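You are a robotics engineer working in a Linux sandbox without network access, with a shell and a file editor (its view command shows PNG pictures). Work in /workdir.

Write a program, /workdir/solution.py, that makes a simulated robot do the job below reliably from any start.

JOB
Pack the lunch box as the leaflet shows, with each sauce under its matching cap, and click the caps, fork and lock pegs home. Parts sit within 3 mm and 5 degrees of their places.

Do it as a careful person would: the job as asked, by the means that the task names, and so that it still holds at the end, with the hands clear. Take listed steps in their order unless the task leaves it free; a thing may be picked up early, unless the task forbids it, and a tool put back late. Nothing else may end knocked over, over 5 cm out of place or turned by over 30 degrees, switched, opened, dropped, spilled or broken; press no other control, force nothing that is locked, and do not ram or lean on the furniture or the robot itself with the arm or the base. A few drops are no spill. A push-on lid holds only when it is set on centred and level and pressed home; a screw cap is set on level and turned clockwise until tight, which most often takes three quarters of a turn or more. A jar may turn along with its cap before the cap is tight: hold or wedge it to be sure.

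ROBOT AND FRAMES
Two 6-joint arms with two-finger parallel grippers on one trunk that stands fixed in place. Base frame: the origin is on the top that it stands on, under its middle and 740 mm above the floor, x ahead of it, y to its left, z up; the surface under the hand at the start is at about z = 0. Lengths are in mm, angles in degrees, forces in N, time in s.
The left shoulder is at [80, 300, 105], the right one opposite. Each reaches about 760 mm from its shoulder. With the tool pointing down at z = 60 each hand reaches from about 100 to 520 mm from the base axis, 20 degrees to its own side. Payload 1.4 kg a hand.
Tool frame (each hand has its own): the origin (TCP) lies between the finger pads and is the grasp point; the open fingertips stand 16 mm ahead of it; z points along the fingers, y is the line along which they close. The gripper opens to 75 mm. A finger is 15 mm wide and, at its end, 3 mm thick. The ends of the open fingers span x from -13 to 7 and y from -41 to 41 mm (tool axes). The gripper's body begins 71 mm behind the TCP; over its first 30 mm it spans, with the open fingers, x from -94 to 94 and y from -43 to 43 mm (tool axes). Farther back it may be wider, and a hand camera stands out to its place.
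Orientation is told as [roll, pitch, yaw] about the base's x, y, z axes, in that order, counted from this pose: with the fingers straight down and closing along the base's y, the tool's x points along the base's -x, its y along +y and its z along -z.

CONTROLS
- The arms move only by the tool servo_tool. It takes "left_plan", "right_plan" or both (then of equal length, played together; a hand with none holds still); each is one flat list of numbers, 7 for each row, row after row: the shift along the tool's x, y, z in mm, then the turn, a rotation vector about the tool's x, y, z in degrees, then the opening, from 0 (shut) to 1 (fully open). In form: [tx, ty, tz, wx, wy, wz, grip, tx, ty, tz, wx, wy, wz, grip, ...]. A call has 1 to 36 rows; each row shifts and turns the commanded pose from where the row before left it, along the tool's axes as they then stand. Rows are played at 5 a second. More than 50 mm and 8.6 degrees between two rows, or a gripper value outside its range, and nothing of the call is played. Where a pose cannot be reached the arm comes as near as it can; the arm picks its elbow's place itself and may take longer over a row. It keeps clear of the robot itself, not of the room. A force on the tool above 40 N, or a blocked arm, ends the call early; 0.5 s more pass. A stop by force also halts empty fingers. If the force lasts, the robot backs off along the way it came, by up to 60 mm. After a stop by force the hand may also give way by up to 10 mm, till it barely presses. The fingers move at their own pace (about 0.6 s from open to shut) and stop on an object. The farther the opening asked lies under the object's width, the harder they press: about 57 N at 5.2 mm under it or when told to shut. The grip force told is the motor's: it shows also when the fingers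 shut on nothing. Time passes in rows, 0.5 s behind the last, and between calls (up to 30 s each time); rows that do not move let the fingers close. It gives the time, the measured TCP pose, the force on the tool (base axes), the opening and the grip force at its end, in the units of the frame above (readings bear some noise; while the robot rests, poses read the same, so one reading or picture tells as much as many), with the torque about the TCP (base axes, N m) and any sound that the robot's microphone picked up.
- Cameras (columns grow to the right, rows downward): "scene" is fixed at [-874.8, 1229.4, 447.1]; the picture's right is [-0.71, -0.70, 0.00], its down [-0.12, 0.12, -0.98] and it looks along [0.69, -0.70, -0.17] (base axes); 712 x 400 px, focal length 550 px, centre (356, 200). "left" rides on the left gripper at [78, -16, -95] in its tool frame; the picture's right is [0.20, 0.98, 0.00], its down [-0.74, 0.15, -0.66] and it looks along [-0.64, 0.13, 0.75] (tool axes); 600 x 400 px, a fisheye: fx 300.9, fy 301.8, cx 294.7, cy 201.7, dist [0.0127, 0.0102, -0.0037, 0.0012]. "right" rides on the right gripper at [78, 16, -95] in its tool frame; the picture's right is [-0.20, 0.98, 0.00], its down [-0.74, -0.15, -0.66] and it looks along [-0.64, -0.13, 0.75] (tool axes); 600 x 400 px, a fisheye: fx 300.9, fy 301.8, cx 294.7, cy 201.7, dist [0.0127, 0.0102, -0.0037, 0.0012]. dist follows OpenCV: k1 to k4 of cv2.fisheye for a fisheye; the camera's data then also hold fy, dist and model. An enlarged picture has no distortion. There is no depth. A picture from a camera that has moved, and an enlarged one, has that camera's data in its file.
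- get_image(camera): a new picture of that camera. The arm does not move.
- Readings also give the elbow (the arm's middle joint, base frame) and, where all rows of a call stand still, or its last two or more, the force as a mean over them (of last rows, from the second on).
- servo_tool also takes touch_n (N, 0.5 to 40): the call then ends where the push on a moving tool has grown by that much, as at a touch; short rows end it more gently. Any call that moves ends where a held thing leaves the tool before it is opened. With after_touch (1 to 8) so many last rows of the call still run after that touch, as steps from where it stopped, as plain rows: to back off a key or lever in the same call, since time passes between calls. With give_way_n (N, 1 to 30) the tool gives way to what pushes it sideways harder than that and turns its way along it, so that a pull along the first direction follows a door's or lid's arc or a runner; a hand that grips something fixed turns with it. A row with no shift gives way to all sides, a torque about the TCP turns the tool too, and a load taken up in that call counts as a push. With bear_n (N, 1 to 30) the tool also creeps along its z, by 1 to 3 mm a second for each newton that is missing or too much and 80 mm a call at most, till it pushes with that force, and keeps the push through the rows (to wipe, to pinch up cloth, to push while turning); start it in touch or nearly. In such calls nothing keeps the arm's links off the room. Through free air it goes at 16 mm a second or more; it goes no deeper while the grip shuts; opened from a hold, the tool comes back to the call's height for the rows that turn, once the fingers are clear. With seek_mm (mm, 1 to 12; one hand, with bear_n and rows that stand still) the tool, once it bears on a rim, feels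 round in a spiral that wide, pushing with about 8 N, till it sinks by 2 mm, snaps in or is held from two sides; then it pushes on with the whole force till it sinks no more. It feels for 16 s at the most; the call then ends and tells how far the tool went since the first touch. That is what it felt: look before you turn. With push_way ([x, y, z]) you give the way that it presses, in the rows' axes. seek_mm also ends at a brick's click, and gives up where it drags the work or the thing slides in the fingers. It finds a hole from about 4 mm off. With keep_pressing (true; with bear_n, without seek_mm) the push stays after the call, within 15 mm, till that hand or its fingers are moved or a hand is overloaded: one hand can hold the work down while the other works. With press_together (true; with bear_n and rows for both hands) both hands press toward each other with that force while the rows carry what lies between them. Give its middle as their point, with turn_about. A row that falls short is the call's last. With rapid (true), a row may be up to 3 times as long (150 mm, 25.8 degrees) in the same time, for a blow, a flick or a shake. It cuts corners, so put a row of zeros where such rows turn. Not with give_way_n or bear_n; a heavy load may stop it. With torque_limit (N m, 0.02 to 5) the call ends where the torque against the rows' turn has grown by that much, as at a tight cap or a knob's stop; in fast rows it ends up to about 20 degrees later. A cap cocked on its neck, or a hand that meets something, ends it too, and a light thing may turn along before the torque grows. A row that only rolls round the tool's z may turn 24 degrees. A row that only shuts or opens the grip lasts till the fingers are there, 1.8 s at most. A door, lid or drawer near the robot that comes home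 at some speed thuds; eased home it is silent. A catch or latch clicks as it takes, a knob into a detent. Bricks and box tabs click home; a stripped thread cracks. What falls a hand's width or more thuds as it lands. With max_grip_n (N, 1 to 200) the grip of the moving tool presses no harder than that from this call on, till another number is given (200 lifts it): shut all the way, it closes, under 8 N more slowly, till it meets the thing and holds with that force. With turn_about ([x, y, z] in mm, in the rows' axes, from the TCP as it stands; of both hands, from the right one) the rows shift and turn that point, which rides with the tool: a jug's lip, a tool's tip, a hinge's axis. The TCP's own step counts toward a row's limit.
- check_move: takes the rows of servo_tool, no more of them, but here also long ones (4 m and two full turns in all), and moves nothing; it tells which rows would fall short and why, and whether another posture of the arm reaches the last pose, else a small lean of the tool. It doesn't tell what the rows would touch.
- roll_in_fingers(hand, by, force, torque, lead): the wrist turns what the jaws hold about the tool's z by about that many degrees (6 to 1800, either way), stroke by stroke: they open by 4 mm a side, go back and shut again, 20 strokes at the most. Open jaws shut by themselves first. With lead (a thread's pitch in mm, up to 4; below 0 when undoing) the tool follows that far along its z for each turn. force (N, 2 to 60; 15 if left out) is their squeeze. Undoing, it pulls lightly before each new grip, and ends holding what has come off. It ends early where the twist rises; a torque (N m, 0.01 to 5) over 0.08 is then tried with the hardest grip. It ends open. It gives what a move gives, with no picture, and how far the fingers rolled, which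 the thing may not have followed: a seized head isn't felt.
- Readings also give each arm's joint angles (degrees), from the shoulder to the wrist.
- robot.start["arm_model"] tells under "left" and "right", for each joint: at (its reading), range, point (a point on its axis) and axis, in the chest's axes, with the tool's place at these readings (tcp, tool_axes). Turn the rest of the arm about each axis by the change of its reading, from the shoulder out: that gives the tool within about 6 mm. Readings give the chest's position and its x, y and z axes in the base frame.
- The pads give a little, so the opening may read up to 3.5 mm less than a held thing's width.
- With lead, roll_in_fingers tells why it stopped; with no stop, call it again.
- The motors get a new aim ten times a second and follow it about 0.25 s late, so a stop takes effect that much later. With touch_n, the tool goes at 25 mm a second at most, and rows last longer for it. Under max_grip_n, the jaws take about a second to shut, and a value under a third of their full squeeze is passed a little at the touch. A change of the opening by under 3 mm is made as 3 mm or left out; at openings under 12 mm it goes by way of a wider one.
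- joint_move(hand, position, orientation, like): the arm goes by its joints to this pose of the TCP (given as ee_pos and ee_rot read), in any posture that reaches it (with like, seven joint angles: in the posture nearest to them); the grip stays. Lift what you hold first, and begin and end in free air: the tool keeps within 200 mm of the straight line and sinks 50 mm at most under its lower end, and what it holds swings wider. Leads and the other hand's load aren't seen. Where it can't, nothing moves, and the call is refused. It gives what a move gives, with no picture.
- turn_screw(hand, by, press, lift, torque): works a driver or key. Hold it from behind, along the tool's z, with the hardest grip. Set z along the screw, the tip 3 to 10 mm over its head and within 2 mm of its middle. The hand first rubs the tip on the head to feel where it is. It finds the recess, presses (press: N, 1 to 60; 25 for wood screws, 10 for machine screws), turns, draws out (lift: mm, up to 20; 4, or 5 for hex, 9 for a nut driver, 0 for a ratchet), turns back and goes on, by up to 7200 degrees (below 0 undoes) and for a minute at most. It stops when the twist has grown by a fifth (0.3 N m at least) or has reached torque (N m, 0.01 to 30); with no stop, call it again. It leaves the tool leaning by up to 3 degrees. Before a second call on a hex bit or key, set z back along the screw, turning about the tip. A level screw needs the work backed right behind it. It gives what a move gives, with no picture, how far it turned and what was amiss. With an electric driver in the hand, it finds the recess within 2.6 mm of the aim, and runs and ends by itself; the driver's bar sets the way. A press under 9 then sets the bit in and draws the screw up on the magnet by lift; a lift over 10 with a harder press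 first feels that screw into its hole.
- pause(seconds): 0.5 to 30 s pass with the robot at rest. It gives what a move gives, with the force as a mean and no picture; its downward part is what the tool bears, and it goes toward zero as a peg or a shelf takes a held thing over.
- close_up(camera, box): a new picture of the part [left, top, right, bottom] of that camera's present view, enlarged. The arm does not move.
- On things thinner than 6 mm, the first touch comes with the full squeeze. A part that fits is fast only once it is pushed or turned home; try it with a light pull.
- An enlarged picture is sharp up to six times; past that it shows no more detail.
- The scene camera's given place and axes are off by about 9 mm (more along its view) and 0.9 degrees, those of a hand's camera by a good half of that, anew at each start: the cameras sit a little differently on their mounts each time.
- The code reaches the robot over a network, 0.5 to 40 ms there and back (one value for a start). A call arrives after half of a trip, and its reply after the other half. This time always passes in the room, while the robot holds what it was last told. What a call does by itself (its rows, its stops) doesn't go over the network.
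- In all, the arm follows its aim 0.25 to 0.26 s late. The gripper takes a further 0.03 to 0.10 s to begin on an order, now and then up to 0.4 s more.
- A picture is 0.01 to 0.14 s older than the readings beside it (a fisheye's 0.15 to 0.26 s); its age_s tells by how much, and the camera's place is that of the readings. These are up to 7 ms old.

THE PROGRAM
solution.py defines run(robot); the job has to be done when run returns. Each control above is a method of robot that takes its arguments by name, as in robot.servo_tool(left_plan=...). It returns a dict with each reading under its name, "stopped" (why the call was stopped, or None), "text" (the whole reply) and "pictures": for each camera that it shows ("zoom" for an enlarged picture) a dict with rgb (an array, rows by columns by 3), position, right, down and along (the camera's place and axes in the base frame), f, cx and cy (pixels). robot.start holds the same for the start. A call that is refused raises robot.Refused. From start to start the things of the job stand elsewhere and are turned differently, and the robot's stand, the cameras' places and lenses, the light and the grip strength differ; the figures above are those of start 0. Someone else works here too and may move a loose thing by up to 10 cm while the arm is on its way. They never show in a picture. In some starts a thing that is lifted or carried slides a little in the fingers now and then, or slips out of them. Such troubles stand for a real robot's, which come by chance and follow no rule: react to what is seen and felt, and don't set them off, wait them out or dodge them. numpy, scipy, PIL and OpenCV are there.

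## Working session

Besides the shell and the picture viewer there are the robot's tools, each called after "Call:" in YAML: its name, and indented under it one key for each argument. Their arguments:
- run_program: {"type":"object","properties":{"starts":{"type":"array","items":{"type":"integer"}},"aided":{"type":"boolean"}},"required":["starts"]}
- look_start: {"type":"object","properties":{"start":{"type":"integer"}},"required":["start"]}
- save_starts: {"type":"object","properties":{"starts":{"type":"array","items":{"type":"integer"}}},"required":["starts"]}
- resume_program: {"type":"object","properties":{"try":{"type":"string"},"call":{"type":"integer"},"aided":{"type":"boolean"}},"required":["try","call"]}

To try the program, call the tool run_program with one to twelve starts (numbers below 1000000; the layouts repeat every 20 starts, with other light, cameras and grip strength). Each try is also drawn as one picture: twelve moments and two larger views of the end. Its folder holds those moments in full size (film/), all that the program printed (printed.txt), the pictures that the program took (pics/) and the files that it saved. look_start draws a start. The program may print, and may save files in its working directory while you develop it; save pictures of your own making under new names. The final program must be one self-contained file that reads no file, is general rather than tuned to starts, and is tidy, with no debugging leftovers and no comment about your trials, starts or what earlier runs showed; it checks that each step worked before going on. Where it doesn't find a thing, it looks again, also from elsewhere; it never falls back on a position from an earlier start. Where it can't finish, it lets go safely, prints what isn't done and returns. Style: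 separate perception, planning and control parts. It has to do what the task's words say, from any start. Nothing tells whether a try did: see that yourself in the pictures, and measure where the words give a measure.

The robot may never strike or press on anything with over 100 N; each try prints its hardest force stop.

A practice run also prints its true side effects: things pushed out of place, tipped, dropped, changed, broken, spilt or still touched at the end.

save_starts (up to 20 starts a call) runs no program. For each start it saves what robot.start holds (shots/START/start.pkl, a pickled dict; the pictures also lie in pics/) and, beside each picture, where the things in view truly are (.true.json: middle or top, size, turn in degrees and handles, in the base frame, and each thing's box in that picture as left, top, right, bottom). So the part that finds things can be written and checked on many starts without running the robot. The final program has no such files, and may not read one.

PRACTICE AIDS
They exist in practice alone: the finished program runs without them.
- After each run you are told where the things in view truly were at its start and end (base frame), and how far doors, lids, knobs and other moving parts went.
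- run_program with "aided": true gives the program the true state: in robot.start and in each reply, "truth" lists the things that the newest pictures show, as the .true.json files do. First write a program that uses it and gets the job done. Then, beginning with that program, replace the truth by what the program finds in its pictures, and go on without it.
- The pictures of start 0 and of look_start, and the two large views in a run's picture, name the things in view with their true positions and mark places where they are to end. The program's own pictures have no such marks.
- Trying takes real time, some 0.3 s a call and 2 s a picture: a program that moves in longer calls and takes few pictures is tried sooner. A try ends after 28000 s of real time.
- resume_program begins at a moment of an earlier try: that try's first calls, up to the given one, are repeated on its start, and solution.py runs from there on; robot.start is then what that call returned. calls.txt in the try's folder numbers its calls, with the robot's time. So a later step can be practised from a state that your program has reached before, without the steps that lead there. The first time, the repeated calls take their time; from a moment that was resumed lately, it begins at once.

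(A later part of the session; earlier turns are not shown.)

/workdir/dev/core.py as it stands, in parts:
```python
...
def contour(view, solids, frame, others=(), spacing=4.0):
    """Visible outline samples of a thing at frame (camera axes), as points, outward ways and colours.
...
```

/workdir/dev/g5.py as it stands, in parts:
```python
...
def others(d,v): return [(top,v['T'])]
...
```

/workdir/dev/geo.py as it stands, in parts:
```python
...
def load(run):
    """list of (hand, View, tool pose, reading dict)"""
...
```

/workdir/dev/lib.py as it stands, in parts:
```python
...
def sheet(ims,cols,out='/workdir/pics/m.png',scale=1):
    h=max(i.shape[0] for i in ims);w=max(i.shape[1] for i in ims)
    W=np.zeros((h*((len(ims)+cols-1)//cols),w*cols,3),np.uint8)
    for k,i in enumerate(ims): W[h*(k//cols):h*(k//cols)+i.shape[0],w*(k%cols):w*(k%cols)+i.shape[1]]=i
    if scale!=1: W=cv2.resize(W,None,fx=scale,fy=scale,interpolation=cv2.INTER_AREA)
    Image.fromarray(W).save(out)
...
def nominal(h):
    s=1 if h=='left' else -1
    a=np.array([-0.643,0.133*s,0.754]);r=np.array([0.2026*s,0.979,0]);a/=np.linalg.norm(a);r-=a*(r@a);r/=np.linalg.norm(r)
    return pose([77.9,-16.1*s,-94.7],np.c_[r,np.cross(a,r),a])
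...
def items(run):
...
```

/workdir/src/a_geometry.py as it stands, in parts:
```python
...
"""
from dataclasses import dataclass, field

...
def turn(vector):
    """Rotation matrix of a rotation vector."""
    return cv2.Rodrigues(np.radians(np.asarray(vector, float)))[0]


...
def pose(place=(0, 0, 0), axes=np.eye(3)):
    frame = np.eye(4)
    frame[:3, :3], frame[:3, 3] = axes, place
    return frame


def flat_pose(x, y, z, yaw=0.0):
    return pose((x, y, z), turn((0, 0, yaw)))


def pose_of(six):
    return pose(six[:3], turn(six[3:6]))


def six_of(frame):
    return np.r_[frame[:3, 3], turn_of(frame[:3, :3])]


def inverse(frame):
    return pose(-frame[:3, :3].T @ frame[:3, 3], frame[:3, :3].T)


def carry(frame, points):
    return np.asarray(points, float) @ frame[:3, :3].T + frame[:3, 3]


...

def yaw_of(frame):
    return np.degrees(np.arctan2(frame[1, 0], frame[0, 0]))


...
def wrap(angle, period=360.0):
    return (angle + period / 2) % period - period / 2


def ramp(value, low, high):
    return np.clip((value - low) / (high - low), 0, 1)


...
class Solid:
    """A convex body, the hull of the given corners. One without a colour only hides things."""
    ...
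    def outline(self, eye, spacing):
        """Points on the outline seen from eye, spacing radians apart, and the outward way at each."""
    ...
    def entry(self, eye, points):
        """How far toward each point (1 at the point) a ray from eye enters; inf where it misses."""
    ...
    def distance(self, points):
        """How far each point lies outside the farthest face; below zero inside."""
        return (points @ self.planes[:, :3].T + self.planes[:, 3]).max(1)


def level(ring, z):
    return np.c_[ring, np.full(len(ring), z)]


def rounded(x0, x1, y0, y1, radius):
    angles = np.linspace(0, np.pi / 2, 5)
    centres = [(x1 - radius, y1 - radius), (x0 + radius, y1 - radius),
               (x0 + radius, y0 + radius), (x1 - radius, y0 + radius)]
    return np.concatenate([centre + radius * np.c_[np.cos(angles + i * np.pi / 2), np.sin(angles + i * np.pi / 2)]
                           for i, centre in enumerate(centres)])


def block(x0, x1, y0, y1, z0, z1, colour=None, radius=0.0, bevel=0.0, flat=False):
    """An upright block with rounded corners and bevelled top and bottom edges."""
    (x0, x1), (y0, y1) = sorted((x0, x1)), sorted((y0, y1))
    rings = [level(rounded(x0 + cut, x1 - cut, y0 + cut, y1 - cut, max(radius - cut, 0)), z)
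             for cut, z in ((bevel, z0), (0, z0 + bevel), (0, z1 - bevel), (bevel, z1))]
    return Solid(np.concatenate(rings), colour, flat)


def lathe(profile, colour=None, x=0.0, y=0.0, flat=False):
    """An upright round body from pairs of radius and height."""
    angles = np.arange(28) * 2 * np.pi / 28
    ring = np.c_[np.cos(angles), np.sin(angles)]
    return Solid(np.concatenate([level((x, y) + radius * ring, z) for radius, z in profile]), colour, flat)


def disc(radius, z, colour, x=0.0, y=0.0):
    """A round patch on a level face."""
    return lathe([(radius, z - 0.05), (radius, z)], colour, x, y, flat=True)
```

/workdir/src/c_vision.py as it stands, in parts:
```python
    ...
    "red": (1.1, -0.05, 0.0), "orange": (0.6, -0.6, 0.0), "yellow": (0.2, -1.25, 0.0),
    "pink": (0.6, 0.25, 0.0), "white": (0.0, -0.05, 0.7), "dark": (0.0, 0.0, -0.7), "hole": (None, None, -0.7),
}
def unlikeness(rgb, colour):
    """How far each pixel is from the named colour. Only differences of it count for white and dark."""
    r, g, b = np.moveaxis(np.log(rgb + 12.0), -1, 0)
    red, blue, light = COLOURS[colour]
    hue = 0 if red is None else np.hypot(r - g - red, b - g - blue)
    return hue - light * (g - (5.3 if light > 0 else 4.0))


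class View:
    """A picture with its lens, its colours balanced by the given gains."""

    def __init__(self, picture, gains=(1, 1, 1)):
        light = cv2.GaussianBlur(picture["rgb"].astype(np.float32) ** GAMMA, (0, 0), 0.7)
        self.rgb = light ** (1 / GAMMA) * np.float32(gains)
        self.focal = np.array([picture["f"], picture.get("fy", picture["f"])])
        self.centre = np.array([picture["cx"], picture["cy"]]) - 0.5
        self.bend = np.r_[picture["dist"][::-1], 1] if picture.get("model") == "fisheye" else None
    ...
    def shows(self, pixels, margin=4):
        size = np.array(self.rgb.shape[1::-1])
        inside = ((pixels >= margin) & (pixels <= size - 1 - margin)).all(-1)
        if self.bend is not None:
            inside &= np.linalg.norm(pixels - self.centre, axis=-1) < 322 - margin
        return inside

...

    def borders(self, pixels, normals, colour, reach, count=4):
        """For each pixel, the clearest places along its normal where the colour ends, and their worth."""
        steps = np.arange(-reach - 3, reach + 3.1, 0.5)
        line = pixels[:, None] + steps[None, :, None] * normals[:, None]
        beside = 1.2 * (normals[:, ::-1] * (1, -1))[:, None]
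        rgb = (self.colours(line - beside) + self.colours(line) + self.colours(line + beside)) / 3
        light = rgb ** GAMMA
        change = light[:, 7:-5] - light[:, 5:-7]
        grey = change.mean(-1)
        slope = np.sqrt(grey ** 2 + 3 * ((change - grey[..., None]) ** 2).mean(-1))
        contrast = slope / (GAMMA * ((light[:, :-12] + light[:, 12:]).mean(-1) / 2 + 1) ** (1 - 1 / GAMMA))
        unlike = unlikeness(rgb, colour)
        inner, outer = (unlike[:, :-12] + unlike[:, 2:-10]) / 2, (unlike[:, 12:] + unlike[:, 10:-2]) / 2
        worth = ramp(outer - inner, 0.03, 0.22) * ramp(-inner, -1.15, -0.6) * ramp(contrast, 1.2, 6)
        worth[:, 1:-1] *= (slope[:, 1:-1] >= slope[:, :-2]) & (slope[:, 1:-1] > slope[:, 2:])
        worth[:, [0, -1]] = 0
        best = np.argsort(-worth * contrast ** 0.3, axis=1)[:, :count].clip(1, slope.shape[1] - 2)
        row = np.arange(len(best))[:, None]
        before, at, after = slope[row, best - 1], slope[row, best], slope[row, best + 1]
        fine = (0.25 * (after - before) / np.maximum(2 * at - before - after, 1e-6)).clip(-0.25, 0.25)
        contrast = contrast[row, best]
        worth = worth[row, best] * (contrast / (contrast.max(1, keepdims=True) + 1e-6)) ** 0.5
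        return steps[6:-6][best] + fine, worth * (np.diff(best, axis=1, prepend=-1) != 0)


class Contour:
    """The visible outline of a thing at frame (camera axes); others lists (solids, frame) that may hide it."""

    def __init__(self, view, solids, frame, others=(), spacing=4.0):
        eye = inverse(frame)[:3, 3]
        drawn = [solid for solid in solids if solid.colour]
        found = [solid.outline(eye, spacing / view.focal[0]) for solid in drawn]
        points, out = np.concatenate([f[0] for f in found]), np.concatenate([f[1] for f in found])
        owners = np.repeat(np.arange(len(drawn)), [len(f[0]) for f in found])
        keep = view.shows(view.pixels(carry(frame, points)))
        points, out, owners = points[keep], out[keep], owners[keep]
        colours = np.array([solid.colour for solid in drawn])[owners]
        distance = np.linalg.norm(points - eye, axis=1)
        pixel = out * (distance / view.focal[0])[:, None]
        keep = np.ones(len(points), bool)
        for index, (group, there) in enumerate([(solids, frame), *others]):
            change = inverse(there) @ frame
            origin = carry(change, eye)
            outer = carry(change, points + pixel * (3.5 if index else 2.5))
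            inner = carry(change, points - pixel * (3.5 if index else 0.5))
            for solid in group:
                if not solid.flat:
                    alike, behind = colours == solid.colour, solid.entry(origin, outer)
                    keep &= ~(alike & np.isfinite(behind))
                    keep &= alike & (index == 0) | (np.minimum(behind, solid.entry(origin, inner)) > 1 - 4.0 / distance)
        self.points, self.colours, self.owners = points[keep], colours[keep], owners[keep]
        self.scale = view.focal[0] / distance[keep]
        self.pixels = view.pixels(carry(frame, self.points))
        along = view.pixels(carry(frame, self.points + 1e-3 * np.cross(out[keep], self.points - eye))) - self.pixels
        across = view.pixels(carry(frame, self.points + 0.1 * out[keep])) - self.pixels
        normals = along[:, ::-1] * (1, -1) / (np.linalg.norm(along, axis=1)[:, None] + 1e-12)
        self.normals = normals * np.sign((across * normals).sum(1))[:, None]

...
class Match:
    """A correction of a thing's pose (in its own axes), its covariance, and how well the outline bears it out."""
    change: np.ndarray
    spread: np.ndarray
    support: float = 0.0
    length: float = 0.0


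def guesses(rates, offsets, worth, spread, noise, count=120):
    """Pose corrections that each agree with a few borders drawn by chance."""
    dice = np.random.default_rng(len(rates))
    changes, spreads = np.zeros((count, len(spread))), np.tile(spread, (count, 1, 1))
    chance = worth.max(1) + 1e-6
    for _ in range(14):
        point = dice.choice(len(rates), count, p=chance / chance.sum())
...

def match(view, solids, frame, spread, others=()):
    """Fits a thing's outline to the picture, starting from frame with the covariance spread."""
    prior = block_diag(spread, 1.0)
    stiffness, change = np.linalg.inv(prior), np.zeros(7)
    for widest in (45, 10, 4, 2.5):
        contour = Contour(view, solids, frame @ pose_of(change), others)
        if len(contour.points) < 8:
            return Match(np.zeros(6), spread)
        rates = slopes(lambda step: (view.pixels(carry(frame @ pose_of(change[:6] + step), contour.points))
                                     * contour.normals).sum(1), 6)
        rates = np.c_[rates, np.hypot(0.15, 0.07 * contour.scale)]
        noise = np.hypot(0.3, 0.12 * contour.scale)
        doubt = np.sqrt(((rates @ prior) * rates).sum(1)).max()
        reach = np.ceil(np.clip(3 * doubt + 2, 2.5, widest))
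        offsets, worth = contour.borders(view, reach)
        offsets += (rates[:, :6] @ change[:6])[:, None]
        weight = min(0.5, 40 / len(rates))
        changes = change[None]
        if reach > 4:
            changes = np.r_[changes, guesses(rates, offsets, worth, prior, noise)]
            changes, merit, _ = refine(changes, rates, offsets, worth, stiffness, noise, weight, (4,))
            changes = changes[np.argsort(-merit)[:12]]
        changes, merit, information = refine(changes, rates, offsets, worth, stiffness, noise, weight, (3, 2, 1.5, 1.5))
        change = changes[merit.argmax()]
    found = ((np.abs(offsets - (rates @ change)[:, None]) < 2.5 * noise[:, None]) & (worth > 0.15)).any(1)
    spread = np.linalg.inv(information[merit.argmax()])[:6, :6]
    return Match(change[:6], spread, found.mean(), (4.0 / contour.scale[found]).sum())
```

View /workdir/pics/m.png

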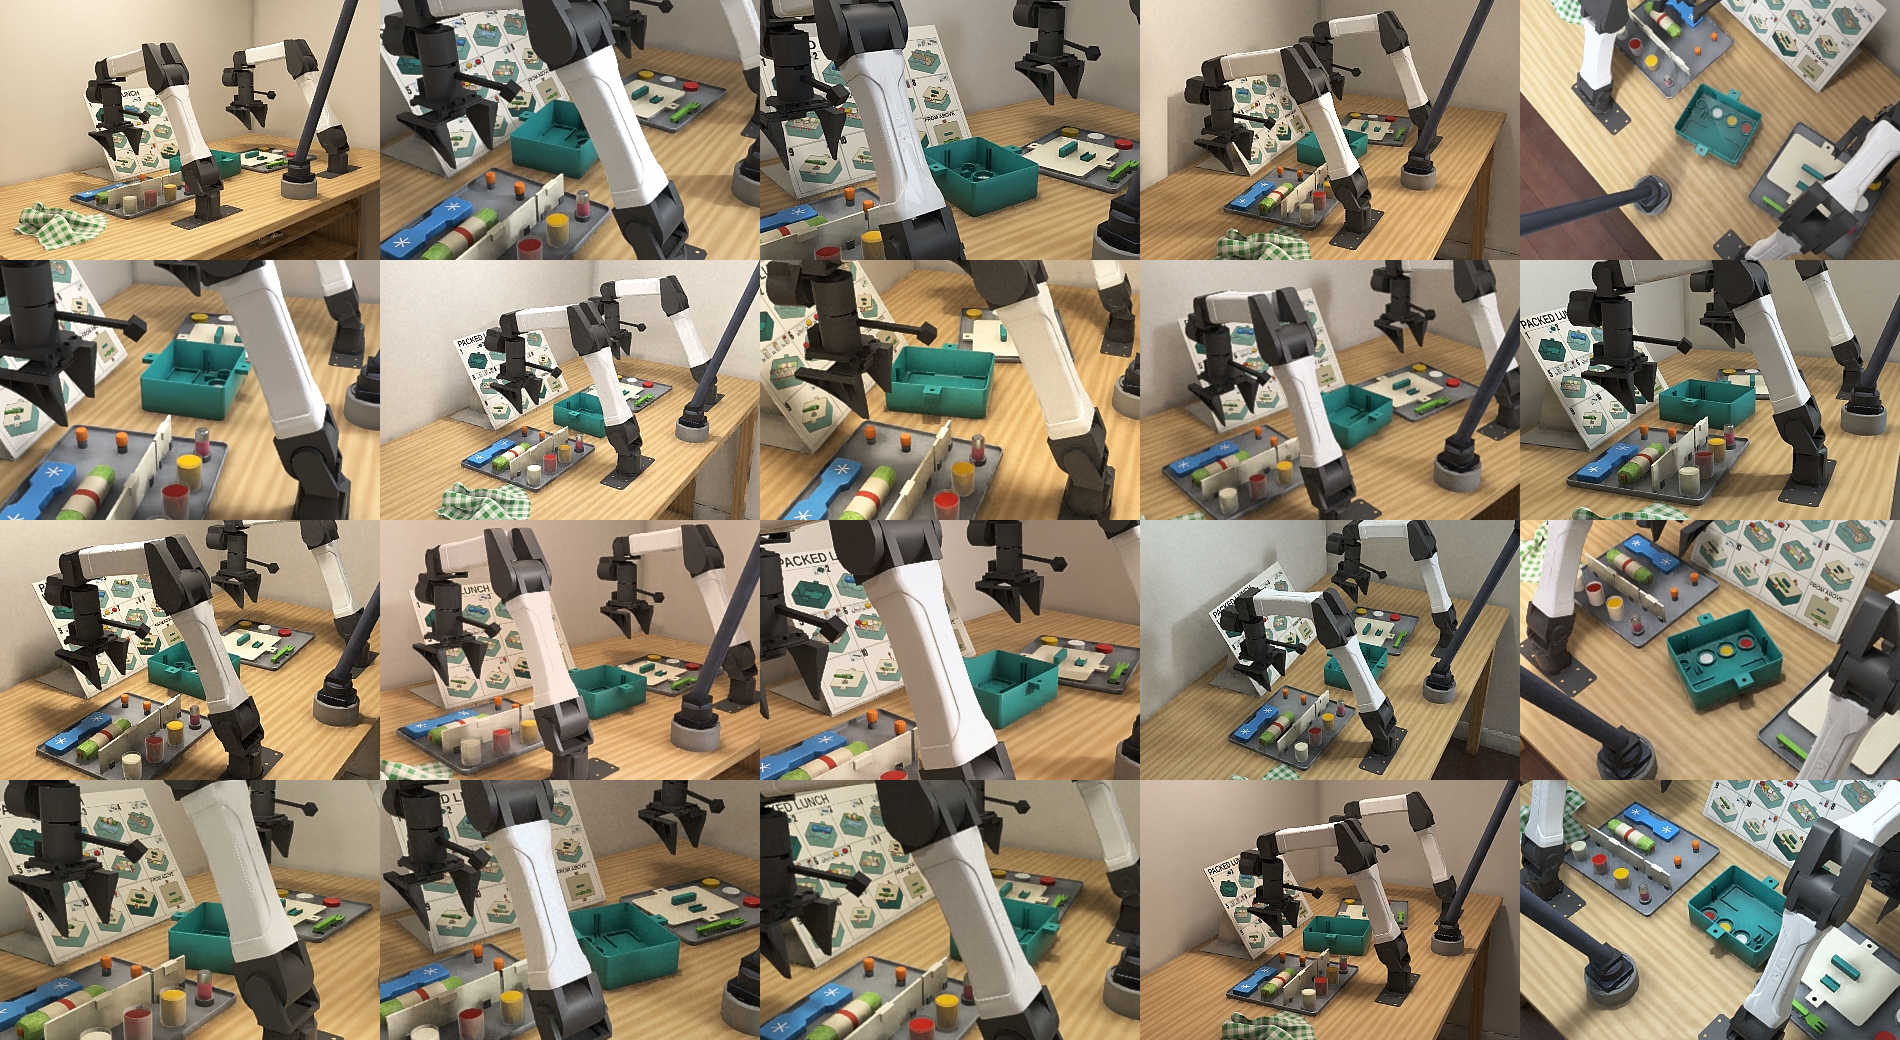

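```bash
cd /workdir && cat > src/b_models.py <<'E'


# ======================================================================================
# Models: the arms
# ======================================================================================

SIDES = {"left": 1, "right": -1}
JOINT_RANGE = np.array([[-148, 173], [-88, 118], [2, 175], [-88, 88], [2, 178], [-118, 118]])
FLANGE = pose((166.3, 0, -44), [[0, 0, 1], [0, 1, 0], [-1, 0, 0]])
DOWN = pose(axes=np.diag([-1.0, 1.0, -1.0]))
FULL_OPENING = 75.0


def shoulder(side):
    return np.array([60.0, 300.0 * side, 105.0])


def chain(side, angles):
    """The tool's pose at these joint angles, and the frame and axis of each joint."""
    links = [(shoulder(side), (0, 0, -side), 0), ((20, 0, 0), (0, 1, 0), 0), ((0, 0, 264), (0, 1, 0), 90),
             ((245, 0, 60), (0, 1, 0), 0), ((74.05, 0, 0), (0, 0, side), 90), ((0, 0, 0), (-side, 0, 0), 0)]
    frame, joints = np.eye(4), []
    for (place, axis, zero), angle in zip(links, angles):
        frame = frame @ pose(place, turn(np.multiply(axis, angle - zero)))
        joints.append((frame, np.array(axis, float)))
    return frame @ FLANGE, joints


def joints_for(side, tools):
    """Joint angles for one tool pose or an array of them; nan beyond the arm's length."""
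    x, y, z = (tools[..., :3, i] for i in range(3))
    wrist = tools[..., :3, 3] - 166.3 * z - 44.0 * x - shoulder(side)
    azimuth = np.arctan2(wrist[..., 1], wrist[..., 0])
    left = np.stack([-np.sin(azimuth), np.cos(azimuth), 0 * azimuth], -1)
    pitch = np.arctan2(-z[..., 2], z[..., 0] * left[..., 1] - z[..., 1] * left[..., 0])
    out = np.hypot(wrist[..., 0], wrist[..., 1]) - 20 - 74.05 * np.cos(pitch)
    up = wrist[..., 2] + 74.05 * np.sin(pitch)
    span = np.hypot(out, up)
    cosine = (264 ** 2 + span ** 2 - 245 ** 2 - 60 ** 2) / (2 * 264 * span)
    upper = np.arctan2(out, up) - np.arccos(np.where(np.abs(cosine) < 1, cosine, np.nan))
    fore = np.arctan2(264 * np.cos(upper) - up, out - 264 * np.sin(upper)) + np.arctan2(60, 245)
    yaw = np.arcsin((z * left).sum(-1))
    roll = np.arctan2(-(x * left).sum(-1), (y * left).sum(-1))
    return np.degrees(np.stack([-side * azimuth, upper, np.pi / 2 + fore - upper, pitch - fore,
                                np.pi / 2 + side * yaw, side * roll], -1))


def camera_mount(side):
    along, right = np.array([-0.643, 0.133 * side, 0.754]), np.array([0.2026 * side, 0.979, 0])
    along /= np.linalg.norm(along)
    down = np.cross(along, right) / np.linalg.norm(np.cross(along, right))
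    return pose((77.9, -16.1 * side, -94.7), np.c_[np.cross(down, along), down, along])


@dataclass(eq=False)
class Shape:
    """The solids whose outlines show in a picture, and those that take up room if they are others."""
    looks: list
    bulk: list = None

    def __post_init__(self):
        self.bulk = self.bulk or [solid for solid in self.looks if not solid.flat]
        self.corners = np.concatenate([solid.corners for solid in self.bulk])
        self.radius = np.linalg.norm(self.corners[:, :2], axis=1).max()
        self.height = self.corners[:, 2].max()


# Cross-sections of a finger in the tool's axes: z, its two edges in x, and its thickness.
FINGER = [(15.5, -3, 5.4, 2.8), (13, -4, 7, 3.1), (3, -13, 7, 4.7), (-5, -20, 7, 6.2),
          (-12, -26, 7, 7.2), (-25, -38, 7, 12.3), (-45, -86, 7, 20.7), (-55, -92, 7, 25)]


def finger_sections(opening):
    """The four corners of each cross-section of each finger."""
    sections = []
    for z, back, front, thickness in FINGER:
        inner = max(0, 0.06 * (-1.5 - z))
        sections.append([(front, inner, z), (front, thickness, z), (back, inner, z),
                         (back, inner + 0.7 * (thickness - inner), z)])
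    one = np.array(sections) + (0, opening / 2, 0)
    return np.array([one, one * (1, -1, 1)])


@lru_cache(maxsize=None)
def hand_shape(opening):
    fingers = [Solid(np.r_[a, b], "dark") for finger in finger_sections(opening) for a, b in zip(finger, finger[1:])]
    return Shape(fingers, fingers + [block(-130, 8, -90, 90, -120, -50), block(-80, 8, -40, 40, -260, -120)])


@lru_cache(maxsize=None)
def hand_points(opening):
    """Points along the edges of the fingers and under the gripper's body."""
    edges = [np.linspace(a, b, int((a[0, 2] - b[0, 2]) / 2) + 2).reshape(-1, 3)
             for finger in finger_sections(opening) for a, b in zip(finger, finger[1:])]
    body = np.mgrid[-94:105:8j, -43:43:4j, -71:-71:1j].reshape(3, -1).T
    return np.concatenate(edges + [body])


# ======================================================================================
# Models: the things. Each has its origin in the middle of its foot and its length along x.
# ======================================================================================

BOTH = (1, -1)


@dataclass(eq=False)
class Kind:
    """A sort of thing; turned by its period it is the same again, and a round one has none."""
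    name: str
    shape: Shape
    period: float
    mark: tuple  # a colour of it, and a point on it that shows this colour


def walls(x, y, thickness, z0, z1, colour):
    return ([block(s * x, s * (x - thickness), -y + 3, y - 3, z0, z1, colour) for s in BOTH]
            + [block(-x + 3, x - 3, s * y, s * (y - thickness), z0, z1, colour) for s in BOTH])


def tray_shape(x, y, height):
    return Shape([block(-x, x, -y, y, 0, height, "grey", 14, 1.5)],
                 walls(x - 1, y - 1, 3, 0, height, "grey") + [block(-x + 1, x - 1, -y + 1, y - 1, 0, 4, "grey", 13)])


def box_shape():
    rings = [level(rounded(-95 + cut, 95 - cut, -75 + cut, 75 - cut, 9.9 - cut), z)
             for cut, z in ((4.7, 0), (0, 4.7), (0, 65.3), (0.7, 66))]
    ears = [block(-14.9, 14.9, s * 73, s * 98.9, 56.3, 66, "teal") for s in BOTH]
    holes = [disc(4.5, 66, "hole", 0, s * 88) for s in BOTH]
    ribs = [block(s * 86, s * 92, -1, 11, 4, 54, "teal") for s in BOTH] + [block(47, 59, -72, -66, 4, 54, "teal")]
    shell = walls(95, 75, 3, 4.7, 66, "teal") + [block(-91, 91, -71, 71, 0.7, 4, "teal", 6)]
    return Shape([Solid(np.concatenate(rings), "teal")] + ears + holes, shell + ears + ribs)


def ice_pack_shape():
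    lobe = block(29.5, 78, -24, 24, 0, 16, None, 7, 2.2).corners
    neck = [(x, s * (y - cut), z) for x, y in ((20, 15), (29.5, 24)) for s in BOTH
            for cut, z in ((2.2, 0), (0, 2.2), (0, 13.8), (2.2, 16))]
    lobes = [Solid(np.r_[lobe[lobe[:, 0] > 60], neck] * (s, 1, 1), "blue") for s in BOTH]
    return Shape(lobes + [block(-23, 23, -15, 15, 0, 16, "blue", 0, 2.2)])


def wrap_shape():
    def piece(colour, *profile):
        angles = np.arange(20) * np.pi / 10
        return Solid([(x, 17.5 * size * np.cos(a), 16 + 16 * size * np.sin(a)) for x, size in profile for a in angles], colour)
    return Shape([piece("red", (-6, 1), (6, 1))] + [piece("white", (6 * s, 1), (36 * s, 1)) for s in BOTH]
                 + [piece("green", (36 * s, 0.97), (60 * s, 0.97), (67 * s, 0.7)) for s in BOTH])


def divider_shape(length):
    return Shape([block(-length / 2, length / 2, -2, 2, 0, 50, "white"), block(-15, 15, -6, 6, 37, 52, "white", 2, 1.5)])


def pot_shape(colour):
    return Shape([disc(16.8, 38.5, colour)], [lathe([(18, 0), (18, 44)])])


def cap_shape(colour):
    return Shape([lathe([(20.45, 0), (20.45, 11), (19.45, 12)], colour)])


def shaker_shape():
    holes = [disc(1.0, 49, "hole", 5 * np.cos(a), 5 * np.sin(a)) for a in np.arange(6) * np.pi / 3]
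    return Shape([lathe([(9.5, 2), (9.5, 28)], "pink")], [lathe([(10.5, 0), (10.5, 49)])])


def lid_shape():
    ears = [block(-15, 15, s * 73, s * 99, 7, 10.6, "white") for s in BOTH]
    fittings = [block(-31.7, 31.7, -3, 11, 10.6, 31, "teal", 3, 2.5), block(-17.7, 17.7, -50.4, -32.6, 10.6, 19.5, "teal")]
    looks = [block(-95, 95, -75, 75, 7, 10.6, "white", 10, 0.7)] + ears + fittings
    return Shape(looks + [disc(4.5, 10.6, "hole", 0, s * 88) for s in BOTH], looks + [block(-91, 91, -71, 71, 0, 7, "white", 7)])


def fork_shape():
    def plate(*corners):
        return Solid([(x, y, z) for x, y in corners for z in (3, 7)], "green")
    head = plate(*[(x, s * y) for x, y in ((22, 5), (32, 12), (44, 12)) for s in BOTH])
    tines = [plate((43, s * 12), (43, s * 6), (64, s * 11), (64, s * 8.5)) for s in BOTH]
    middle = plate((43, 2.5), (43, -2.5), (64, 1), (64, -1))
    return Shape([block(-64, 23, -6, 6, 0, 11, "green", 1.5, 1.5), head, middle] + tines)


def peg_shape():
    head = lathe([(7.85, 13.3), (8.85, 14.3), (8.85, 27.3), (6.15, 30)], "orange")
    return Shape([head], [head, lathe([(4.3, 0), (4.3, 13.3)])])


SAUCES = {"red": "ketchup", "yellow": "mustard", "white": "mayo"}
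FOOD_TRAY = Kind("tray of the filling", tray_shape(145, 130, 18), 180, ("grey", (0, 0, 4)))
COVER_TRAY = Kind("tray of the covers", tray_shape(145, 130, 14), 180, ("grey", (0, 0, 4)))
BOX = Kind("lunch box", box_shape(), 180, ("teal", (0, 20, 30)))
ICE_PACK = Kind("ice pack", ice_pack_shape(), 180, ("blue", (0, 0, 12)))
WRAP = Kind("wrap", wrap_shape(), 180, ("red", (0, 0, 28)))
LONG_DIVIDER = Kind("long divider", divider_shape(182), 180, ("white", (0, 0, 45)))
SHORT_DIVIDER = Kind("short divider", divider_shape(73), 180, ("white", (0, 0, 45)))
POTS = {colour: Kind(f"{sauce} pot", pot_shape(colour), 0, (colour, (0, 0, 38.5))) for colour, sauce in SAUCES.items()}
CAPS = {colour: Kind(f"{colour} cap", cap_shape(colour), 0, (colour, (0, 0, 10))) for colour in SAUCES}
SHAKER = Kind("shaker", shaker_shape(), 0, ("pink", (0, 0, 20)))
LID = Kind("lid", lid_shape(), 360, ("teal", (0, 4, 25)))
FORK = Kind("fork", fork_shape(), 360, ("green", (0, 0, 8)))
PEG = Kind("lock peg", peg_shape(), 0, ("orange", (0, 0, 23)))
E
sed -i 's/^from dataclasses import dataclass, field$/from dataclasses import dataclass, field\nfrom functools import lru_cache/' src/a_geometry.py
python3 - <<'E'
p='/workdir/src/c_vision.py';s=open(p).read()
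s=s.replace('''"""The visible outline of a thing at frame (camera axes); others lists (solids, frame) that may hide it."""

    def __init__(self, view, solids, frame, others=(), spacing=4.0):
        eye = inverse(frame)[:3, 3]
        drawn = [solid for solid in solids if solid.colour]
''','''"""The visible outline of a shape at frame (camera axes); others lists (shape, frame) that may hide it."""

    def __init__(self, view, shape, frame, others=(), spacing=4.0):
        eye, drawn = inverse(frame)[:3, 3], shape.looks
''')
a=s.index("        for index, (group, there) in enumerate(");b=s.index("        self.points, self.colours, self.owners")
s=s[:a]+'''        for index, (other, there) in enumerate([(shape, frame), *others]):
            change = inverse(there) @ frame
            origin = carry(change, eye)
            outer = carry(change, points + pixel * (3.5 if index else 2.5))
            inner = carry(change, points - pixel * (3.5 if index else 0.5))
            for solid in other.bulk:
                alike, behind = colours == solid.colour, solid.entry(origin, outer)
                keep &= ~(alike & np.isfinite(behind))
                if index or solid.colour:
                    keep &= alike & (index == 0) | (np.minimum(behind, solid.entry(origin, inner)) > 1 - 4.0 / distance)
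'''+s[b:]
s=s.replace("def match(view, solids, frame","def match(view, shape, frame").replace("Contour(view, solids, frame @","Contour(view, shape, frame @")
s=s.replace('"pink": (0.6, 0.25, 0.0), ','"pink": (0.6, 0.25, 0.0), "grey": (0.0, 0.05, 0.0),\n    ')
open(p,'w').write(s)
E
cd dev && python3 - <<'E'
from lib import *
from base import ik
rng=np.random.default_rng(0)
for side,h in((1,'left'),(-1,'right')):
    Q=rng.uniform([-60,-20,40,20,60,-110],[90,60,120,85,120,110],(50,6))
    T=np.array([chain(side,q)[0] for q in Q]);print(abs(joints_for(side,T)-Q).max(), abs(camera_mount(side)-nominal(h)).max())
fd,MM=pickle.load(open('fd.pkl','rb'));print({k:round(v,2) for k,v in fd.items()})
for run in('006_start4','007_start4'):
    L=pickle.load(open(f'../runs/{run}/log.pkl','rb'));print(len(L),[ (n,list(k)) for n,k,r in L[:6]],'truth' in L[0][2])
I,tr=items('011_start4');print(tr.keys())
E
```

```text
9.237055564881302e-14 1.1102230246251565e-16
9.947598300641403e-14 1.1102230246251565e-16
{'p': np.float64(7.7), 'p0': np.float64(6.04), 's': np.float64(0.06), 'iz': np.float64(-1.74), 'm0': -3, 't0': np.float64(3.34), 'm1': np.float64(-2.64), 't1': np.float64(2.89), 'm2': np.float64(-12.18), 't2': np.float64(4.65), 'm3': np.float64(-19.21), 't3': np.float64(6.14), 'm4': np.float64(-25.51), 't4': np.float64(7.06), 'm5': np.float64(-37.51), 't5': np.float64(12.21), 'm6': -86, 't6': np.float64(20.61), 'm7': -92, 't7': np.float64(24.74)}
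65 [('start', []), ('servo_tool', ['left_plan']), ('get_image', ['camera']), ('close_up', ['camera', 'box']), ('servo_tool', ['left_plan']), ('get_image', ['camera'])] True
34 [('start', []), ('servo_tool', ['left_plan']), ('get_image', ['camera']), ('close_up', ['camera', 'box']), ('servo_tool', ['left_plan']), ('get_image', ['camera'])] True
dict_keys(['lunch box', 'ice pack', 'rolled lettuce wrap', 'long divider', 'short divider', 'ketchup pot', 'mustard pot', 'mayo pot', 'mini shaker', 'lunch box lid', 'red pot cap', 'yellow pot cap', 'white pot cap', 'lunch fork', 'lock peg'])
```

```bash
cd /workdir && python3 - <<'E'
p='/workdir/src/b_models.py';s=open(p).read()
s=s.replace("    mark: tuple  # a colour of it, and a point on it that shows this colour","    mark: tuple = None  # a colour, and the height at which its middle has that colour")
s=s.replace(', 180, ("grey", (0, 0, 4)))',', 180)')
import re
s=re.sub(r', \(0, \d+, ([\d.]+)\)\)\)',r', \1))',s)
open(p,'w').write(s)
p='/workdir/src/a_geometry.py';s=open(p).read()
s=s.replace('''def yaw_of(frame):''','''def adjoint(frame):
    """Takes a small shift and turn, given in the axes of frame, to the axes that frame is given in."""
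    axes = frame[:3, :3]
    return np.block([[axes, np.radians(np.cross(frame[:3, 3], axes.T).T)], [np.zeros((3, 3)), axes]])


def yaw_of(frame):''')
open(p,'w').write(s)
p='/workdir/src/c_vision.py';s=open(p).read()
s=s.replace('''class View:''','''def ends_colour(inner, outer):
    """From 0 to 1, how surely a colour ends between two places of this unlikeness."""
    return ramp(outer - inner, 0.03, 0.22) * ramp(-inner, -1.15, -0.6)


def colour_gains(picture):
    """Gains that take out a hand camera's colour cast, judged by the dark grey gripper."""
    pixels = picture["rgb"][300:395, 100:500].reshape(-1, 3).astype(float)
    brightness = pixels.sum(1)
    low, high = np.percentile(brightness, (10, 45))
    tint = pixels[(brightness >= low) & (brightness <= high)].mean(0)
    return (tint[1] / tint) ** 0.7


class View:''')
s=s.replace("worth = ramp(outer - inner, 0.03, 0.22) * ramp(-inner, -1.15, -0.6) * ramp(contrast","worth = ends_colour(inner, outer) * ramp(contrast")
s=s.replace('''    def borders(self, pixels, normals, colour''','''    def covered(self, shapes, colour=None):
        """A mask of the pixels that the given (shape, frame) take up, or only their parts of one colour."""
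        mask = np.zeros(self.rgb.shape[:2], np.uint8)
        for shape, frame in shapes:
            for solid in shape.bulk if colour is None else [s for s in shape.looks if s.colour == colour]:
                points = carry(frame, solid.outline(inverse(frame)[:3, 3], 0.01)[0])
                points = points[points[:, 2] > 0.2 * np.linalg.norm(points, axis=1)]
                if len(points) > 2:
                    cv2.fillConvexPoly(mask, cv2.convexHull(self.pixels(points).round().astype(np.int32)), 1)
        return cv2.dilate(mask, np.ones((5, 5), np.uint8)) > 0

    def borders(self, pixels, normals, colour''')
s+='''

def sample(layer, pixels):
    columns, rows = np.moveaxis(pixels.round().astype(int), -1, 0)
    return layer[rows.clip(0, layer.shape[0] - 1), columns.clip(0, layer.shape[1] - 1)]


def likely_poses(view, camera, kind, places, step, hands, known, count=5):
    """The upright poses on a grid of places at which the picture shows most of the kind's outline.

    What the hands hide is left out, and so is colour that the known things account for.
    """
    to_camera, hidden = inverse(camera), view.covered(hands)
    colours = {solid.colour for solid in kind.shape.looks}
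    layers = {colour: unlikeness(view.rgb, colour) for colour in colours}
    taken = {colour: view.covered(known, colour) for colour in colours}
    if kind.mark:
        colour, height = kind.mark
        alike = cv2.dilate(((layers[colour] < 0.75) & ~taken[colour]).astype(np.uint8), np.ones((3, 3), np.uint8))
        pixels = view.pixels(carry(to_camera, places + (0, 0, height)))
        places = places[view.shows(pixels) & (sample(alike, pixels) > 0)]
    turn_step = min(20, np.degrees(1.6 * step / kind.shape.radius))
    yaws = np.linspace(0, kind.period, int(kind.period / turn_step) + 1, endpoint=False)
    tiles = np.unique(places[:, :2] // (30 * step), axis=0, return_inverse=True)[1].ravel()
    scored = []
    for tile, yaw in itertools.product(set(tiles), yaws):
        spots = places[tiles == tile]
        frame = to_camera @ flat_pose(*spots.mean(0), yaw)
        whole = Contour(view, kind.shape, frame, spacing=max(3, kind.shape.radius / 10), clipped=False)
        if len(whole.points) < 8:
            continue
        pixels = view.pixels(carry(frame, whole.points) + ((spots - spots.mean(0)) @ camera[:3, :3])[:, None])
        across = whole.normals * np.maximum(0.8 * step * whole.scale, 2)[:, None]
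        visible = view.shows(pixels) & ~sample(hidden, pixels)
        worth = np.zeros(visible.shape)
        for colour in colours:
            mine = whole.colours == colour
            inner, outer = pixels[:, mine] - across[mine], pixels[:, mine] + across[mine]
            worth[:, mine] = ends_colour(sample(layers[colour], inner), sample(layers[colour], outer))
            worth[:, mine] *= ~sample(taken[colour], inner)
        scores = (worth * visible).sum(1) / (0.75 * visible.sum(1) + 0.25 * visible.shape[1])
        scored += [(scores[i], spots[i], yaw) for i in np.argsort(-scores)[:10] if scores[i] > 0.25]
    best = []
    for _, spot, yaw in sorted(scored, key=lambda entry: -entry[0]):
        if len(best) < count and all(np.linalg.norm(spot - other) > 3 * step
                                     or abs(wrap(yaw - turned, kind.period or 360)) > 3 * turn_step for other, turned in best):
            best.append((spot, yaw))
    return [flat_pose(*spot, yaw) for spot, yaw in best]
'''
s=s.replace("others=(), spacing=4.0):","others=(), spacing=4.0, clipped=True):").replace("keep = view.shows(view.pixels(carry(frame, points)))","keep = view.shows(view.pixels(carry(frame, points))) | (not clipped)")
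open(p,'w').write(s)
E
sed -i 's/^from dataclasses import/import itertools\nfrom dataclasses import/' src/a_geometry.py
cat > src/d_estimate.py <<'E'


# ======================================================================================
# Perception: where the arms and the things are
# ======================================================================================

# Doubts are standard deviations of a shift (x, y, z) and a turn (about x, y, z).
SLACK = np.array([0.5, 0.5, 0.5, 0.12, 0.12, 0.12])
PICTURE_DOUBT = np.array([0.1, 0.1, 0.1, 0.08, 0.08, 0.05])
BASE_BACKLASH = 0.12


class Belief:
    """A Kalman filter over the errors of all poses, the arms' own included."""

    def __init__(self):
        self.nodes, self.spread = [], np.zeros((0, 0))

    def enrol(self, node):
        self.nodes.append(node)
        self.spread = np.pad(self.spread, (0, 6))
        return slice(len(self.spread) - 6, len(self.spread))

    def between(self, camera, node):
        """How the errors move node as the camera sees it, and the covariance of that."""
        frame = node.pose
        rates = node.rates(frame) - camera.rates(frame)
        return rates, rates @ self.spread @ rates.T + np.diag(PICTURE_DOUBT ** 2)

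    def learn(self, camera, node, found):
        rates, prior = self.between(camera, node)
        gain = self.spread @ rates.T @ np.linalg.inv(prior)
        change = gain @ found.change
        self.spread -= gain @ (prior - found.spread) @ gain.T
        self.spread = (self.spread + self.spread.T) / 2
        for each in self.nodes:
            each.correct(change[each.slot])


class Node:
    """An uncertain pose relative to a parent that carries it along, or to the base frame."""

    def __init__(self, belief, parent, local, doubt):
        self.belief, self.slot = belief, belief.enrol(self)
        self.reset(parent, local, doubt)

    @property
    def pose(self):
        return self.parent.pose @ self.local if self.parent else self.local

    def own_rates(self, frame):
        return adjoint(inverse(frame) @ self.pose)

    def rates(self, frame):
        """How each error of the belief moves this node, in the axes of frame."""
        rates = self.parent.rates(frame) if self.parent else np.zeros((6, len(self.belief.spread)))
        rates[:, self.slot] = self.own_rates(frame)
        return rates

    def correct(self, change):
        self.local = self.local @ pose_of(change)

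    def reset(self, parent, local, doubt):
        self.parent, self.local = parent, local
        self.fade(0, doubt)

    def fade(self, share, doubt):
        """Keeps only a share of what was known of this error; the rest is new, with this doubt."""
        self.belief.spread[self.slot] *= share
        self.belief.spread[:, self.slot] *= share
        self.loosen(np.sqrt(1 - share ** 2) * np.array(doubt))

    def loosen(self, doubt, frame=None):
        """Adds doubt, given in the node's own axes or in those of frame."""
        spread = np.diag(doubt) if frame is None else adjoint(inverse(self.pose) @ frame) * doubt
        self.belief.spread[self.slot, self.slot] += spread @ spread.T

    def attach(self, parent):
        """Hands the node to another parent, where it is."""
        frame, change = self.pose, np.eye(len(self.belief.spread))
        change[self.slot] = self.rates(frame) - (parent.rates(frame) if parent else 0)
        self.belief.spread = change @ self.belief.spread @ change.T
        self.parent, self.local = parent, inverse(parent.pose) @ frame if parent else frame


class Joints(Node):
    """An arm's joints; their errors are the offsets of their readings."""

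    def __init__(self, belief, foot, side, angles):
        super().__init__(belief, foot, np.eye(4), (1.5, 1.5, 1.5, 3, 3, 3))
        self.side, self.angles, self.offsets, self.stand = side, angles, np.zeros(6), inverse(foot.local)
        self.correct(0)

    def own_rates(self, frame):
        root = inverse(frame) @ self.parent.pose @ self.stand
        return np.array([adjoint(root @ joint)[:, 3:] @ axis for joint, axis in self.axes]).T

    def correct(self, change):
        self.offsets = self.offsets + change
        tool, self.axes = chain(self.side, self.angles + self.offsets)
        self.local = self.stand @ tool


def angles_read(reply, name):
    axes = Rotation.from_euler("xyz", reply[f"{name}_ee_rot"], degrees=True).as_matrix()
    return joints_for(SIDES[name], pose(reply[f"{name}_ee_pos"], axes) @ DOWN)


class Hand:
    """Where an arm's tool and camera truly are, as far as readings and pictures tell."""

    def __init__(self, belief, name, start):
        self.name, self.side = name, SIDES[name]
        foot = Node(belief, None, pose(shoulder(self.side) * (1, 1, 0)), (7, 7, 4, 0.7, 0.7, 0.1))
        self.joints = Joints(belief, foot, self.side, angles_read(start, name))
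        self.flange = Node(belief, self.joints, np.eye(4), (1.5, 1.5, 1.5, 0.3, 0.3, 0.3))
        self.tool = Node(belief, self.flange, np.eye(4), SLACK)
        self.camera = Node(belief, self.tool, camera_mount(self.side), (3, 3, 6.5, 0.35, 0.35, 0.35))
        self.gains = colour_gains(start["pictures"][name])
        self.read(start)

    def read(self, reply):
        angles = angles_read(reply, self.name)
        angles[0] += np.clip(self.joints.angles[0] - angles[0], -BASE_BACKLASH, BASE_BACKLASH)
        share = np.exp(-np.linalg.norm(angles - self.joints.angles) / 40)
        self.joints.angles, self.opening = angles, reply[f"{self.name}_width"]
        self.joints.correct(0)
        self.tool.local = pose_of(share * six_of(self.tool.local))
        self.tool.fade(share, SLACK)

    @property
    def shape(self):
        return hand_shape(round(max(self.opening, 0) * 5) / 5)

    def angles_for(self, tools):
        """The readings at which the tool truly has these poses."""
        root = self.joints.parent.pose @ self.joints.stand
        return joints_for(self.side, inverse(root) @ tools @ inverse(self.flange.local @ self.tool.local)) - self.joints.offsets

    def tool_at(self, angles):
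        root = self.joints.parent.pose @ self.joints.stand
        return root @ chain(self.side, angles + self.joints.offsets)[0] @ self.flange.local @ self.tool.local


class Thing(Node):
    """A thing of the job. It counts as found for as long as pictures bear out its pose."""

    def __init__(self, belief, kind):
        super().__init__(belief, None, np.eye(4), np.zeros(6))
        self.kind, self.name, self.shape, self.found = kind, kind.name, kind.shape, False


class World:
    """The hands and the things, kept up to date from pictures."""

    def __init__(self, start):
        self.belief = Belief()
        self.hands = {name: Hand(self.belief, name, start) for name in SIDES}
        self.things = []

    def add(self, kind):
        self.things.append(Thing(self.belief, kind))
        return self.things[-1]

    def others(self, *left_out):
        return [thing for thing in self.things if thing.found and thing not in left_out]

    def floor(self, places):
        """The height of what lies under each place: a tray or the table."""
        height = np.zeros(len(places))
        for tray in self.others():
            if tray.kind in (FOOD_TRAY, COVER_TRAY):
                inside = tray.shape.looks[0].distance(carry(inverse(tray.pose), level(places[:, :2], 7))) < 0
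                height[inside] = 4
        return height

    def hand_shapes(self, camera):
        return [(hand.shape, inverse(camera.pose) @ hand.tool.pose) for hand in self.hands.values()]

    def thing_shapes(self, camera, left_out):
        return [(thing.shape, inverse(camera.pose) @ thing.pose) for thing in self.others(left_out)]

    def sight(self, hand, view, thing):
        others = self.hand_shapes(hand.camera) + self.thing_shapes(hand.camera, thing)
        prior = self.belief.between(hand.camera, thing)[1]
        return match(view, thing.shape, inverse(hand.camera.pose) @ thing.pose, prior, others)

    def see_fingers(self, hand, view):
        """Learns how the camera sits on the hand from the outline of the fingers."""
        prior = self.belief.between(hand.camera, hand.tool)[1]
        found = match(view, hand.shape, inverse(hand.camera.local), prior)
        if found.support > 0.5:
            self.belief.learn(hand.camera, hand.tool, found)

    def see(self, hand, view, thing, shaken=None):
        """Updates a thing that is about where it is expected; failing that, tries with the doubt shaken."""
        before = self.belief.spread.copy()
        found = self.sight(hand, view, thing)
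        if shaken is not None and not found.sure():
            thing.loosen(*shaken)
            again = self.sight(hand, view, thing)
            if again.good() and again.support > found.support + 0.1:
                found = again
            else:
                self.belief.spread = before
        if found.good():
            self.belief.learn(hand.camera, thing, found)
        return found

    def search(self, hand, view, thing, middle, radius):
        """Looks for a thing that stands upright on the table or a tray within radius of middle."""
        step = np.clip(thing.shape.radius / 16, 2.5, 10)
        places = np.mgrid[-radius:radius:step, -radius:radius:step].reshape(2, -1).T
        places = places[np.linalg.norm(places, axis=1) < radius] + middle[:2]
        thing.found = False
        places = level(places, self.floor(places))
        frames = likely_poses(view, hand.camera.pose, thing.kind, places, step,
                              self.hand_shapes(hand.camera), self.thing_shapes(hand.camera, thing))
        doubt = (step, step, 0.3, 0.5, 0.5, 6 if thing.kind.period else 0)
        tried = []
        for frame in frames:
            thing.reset(None, frame, doubt)
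            found = self.sight(hand, view, thing)
            tried.append((found.support - 0.004 * found.surprise, found, frame))
        tried = [entry for entry in tried if entry[1].sure() and entry[1].length > 1.8 * thing.shape.radius]
        if tried:
            _, found, frame = max(tried, key=lambda entry: entry[0])
            thing.reset(None, frame @ flat_pose(*found.change[:2], 0, found.change[5]), 30 * np.array(doubt) ** (1, 1, 0, 0, 0, 1) * (1, 1, 0.01, 0.015, 0.015, 0.1))
            thing.found = self.see(hand, view, thing).good()
        return thing.found
E
python3 - <<'E'
p='/workdir/src/c_vision.py';s=open(p).read()
s=s.replace('''    length: float = 0.0
''','''    length: float = 0.0
    surprise: float = 0.0

    def good(self):
        return self.support > 0.55 and self.length > 15 and self.surprise < 40

    def sure(self):
        return self.good() and self.support > 0.72 and self.surprise < 20
''')
s=s.replace('''    spread = np.linalg.inv(information[merit.argmax()])[:6, :6]
    return Match(change[:6], spread, found.mean(), (4.0 / contour.scale[found]).sum())''','''    spread = np.linalg.inv(information[merit.argmax()])[:6, :6]
    return Match(change[:6], spread, found.mean(), (4.0 / contour.scale[found]).sum(), change @ stiffness @ change)''')
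open(p,'w').write(s)
E
cd dev; cat > s1.py <<'E'
from lib import *
# look at tray 2 and the shaker
ims=[]
for s in(4,13,16):
    I,tr=items(f'011_start{s}')
    L=pickle.load(open(f'../runs/011_start{s}/log.pkl','rb'));st=L[0][2];del L
    for h in('left','right'):
        g=colour_gains(st['pictures'][h]);print(g)
        ims+=[View(v['pic'],g).rgb.clip(0,255).astype(np.uint8) for v in I if v['tag']=='tray' and v['hand']==h][:2]
sheet(ims,4,scale=.8)
E
python3 s1.py
```

```text
[0.98 1.   1.03]
[0.94 1.   1.08]
[0.98 1.   1.06]
[0.95 1.   1.06]
[0.95 1.   1.1 ]
[0.92 1.   1.14]
```

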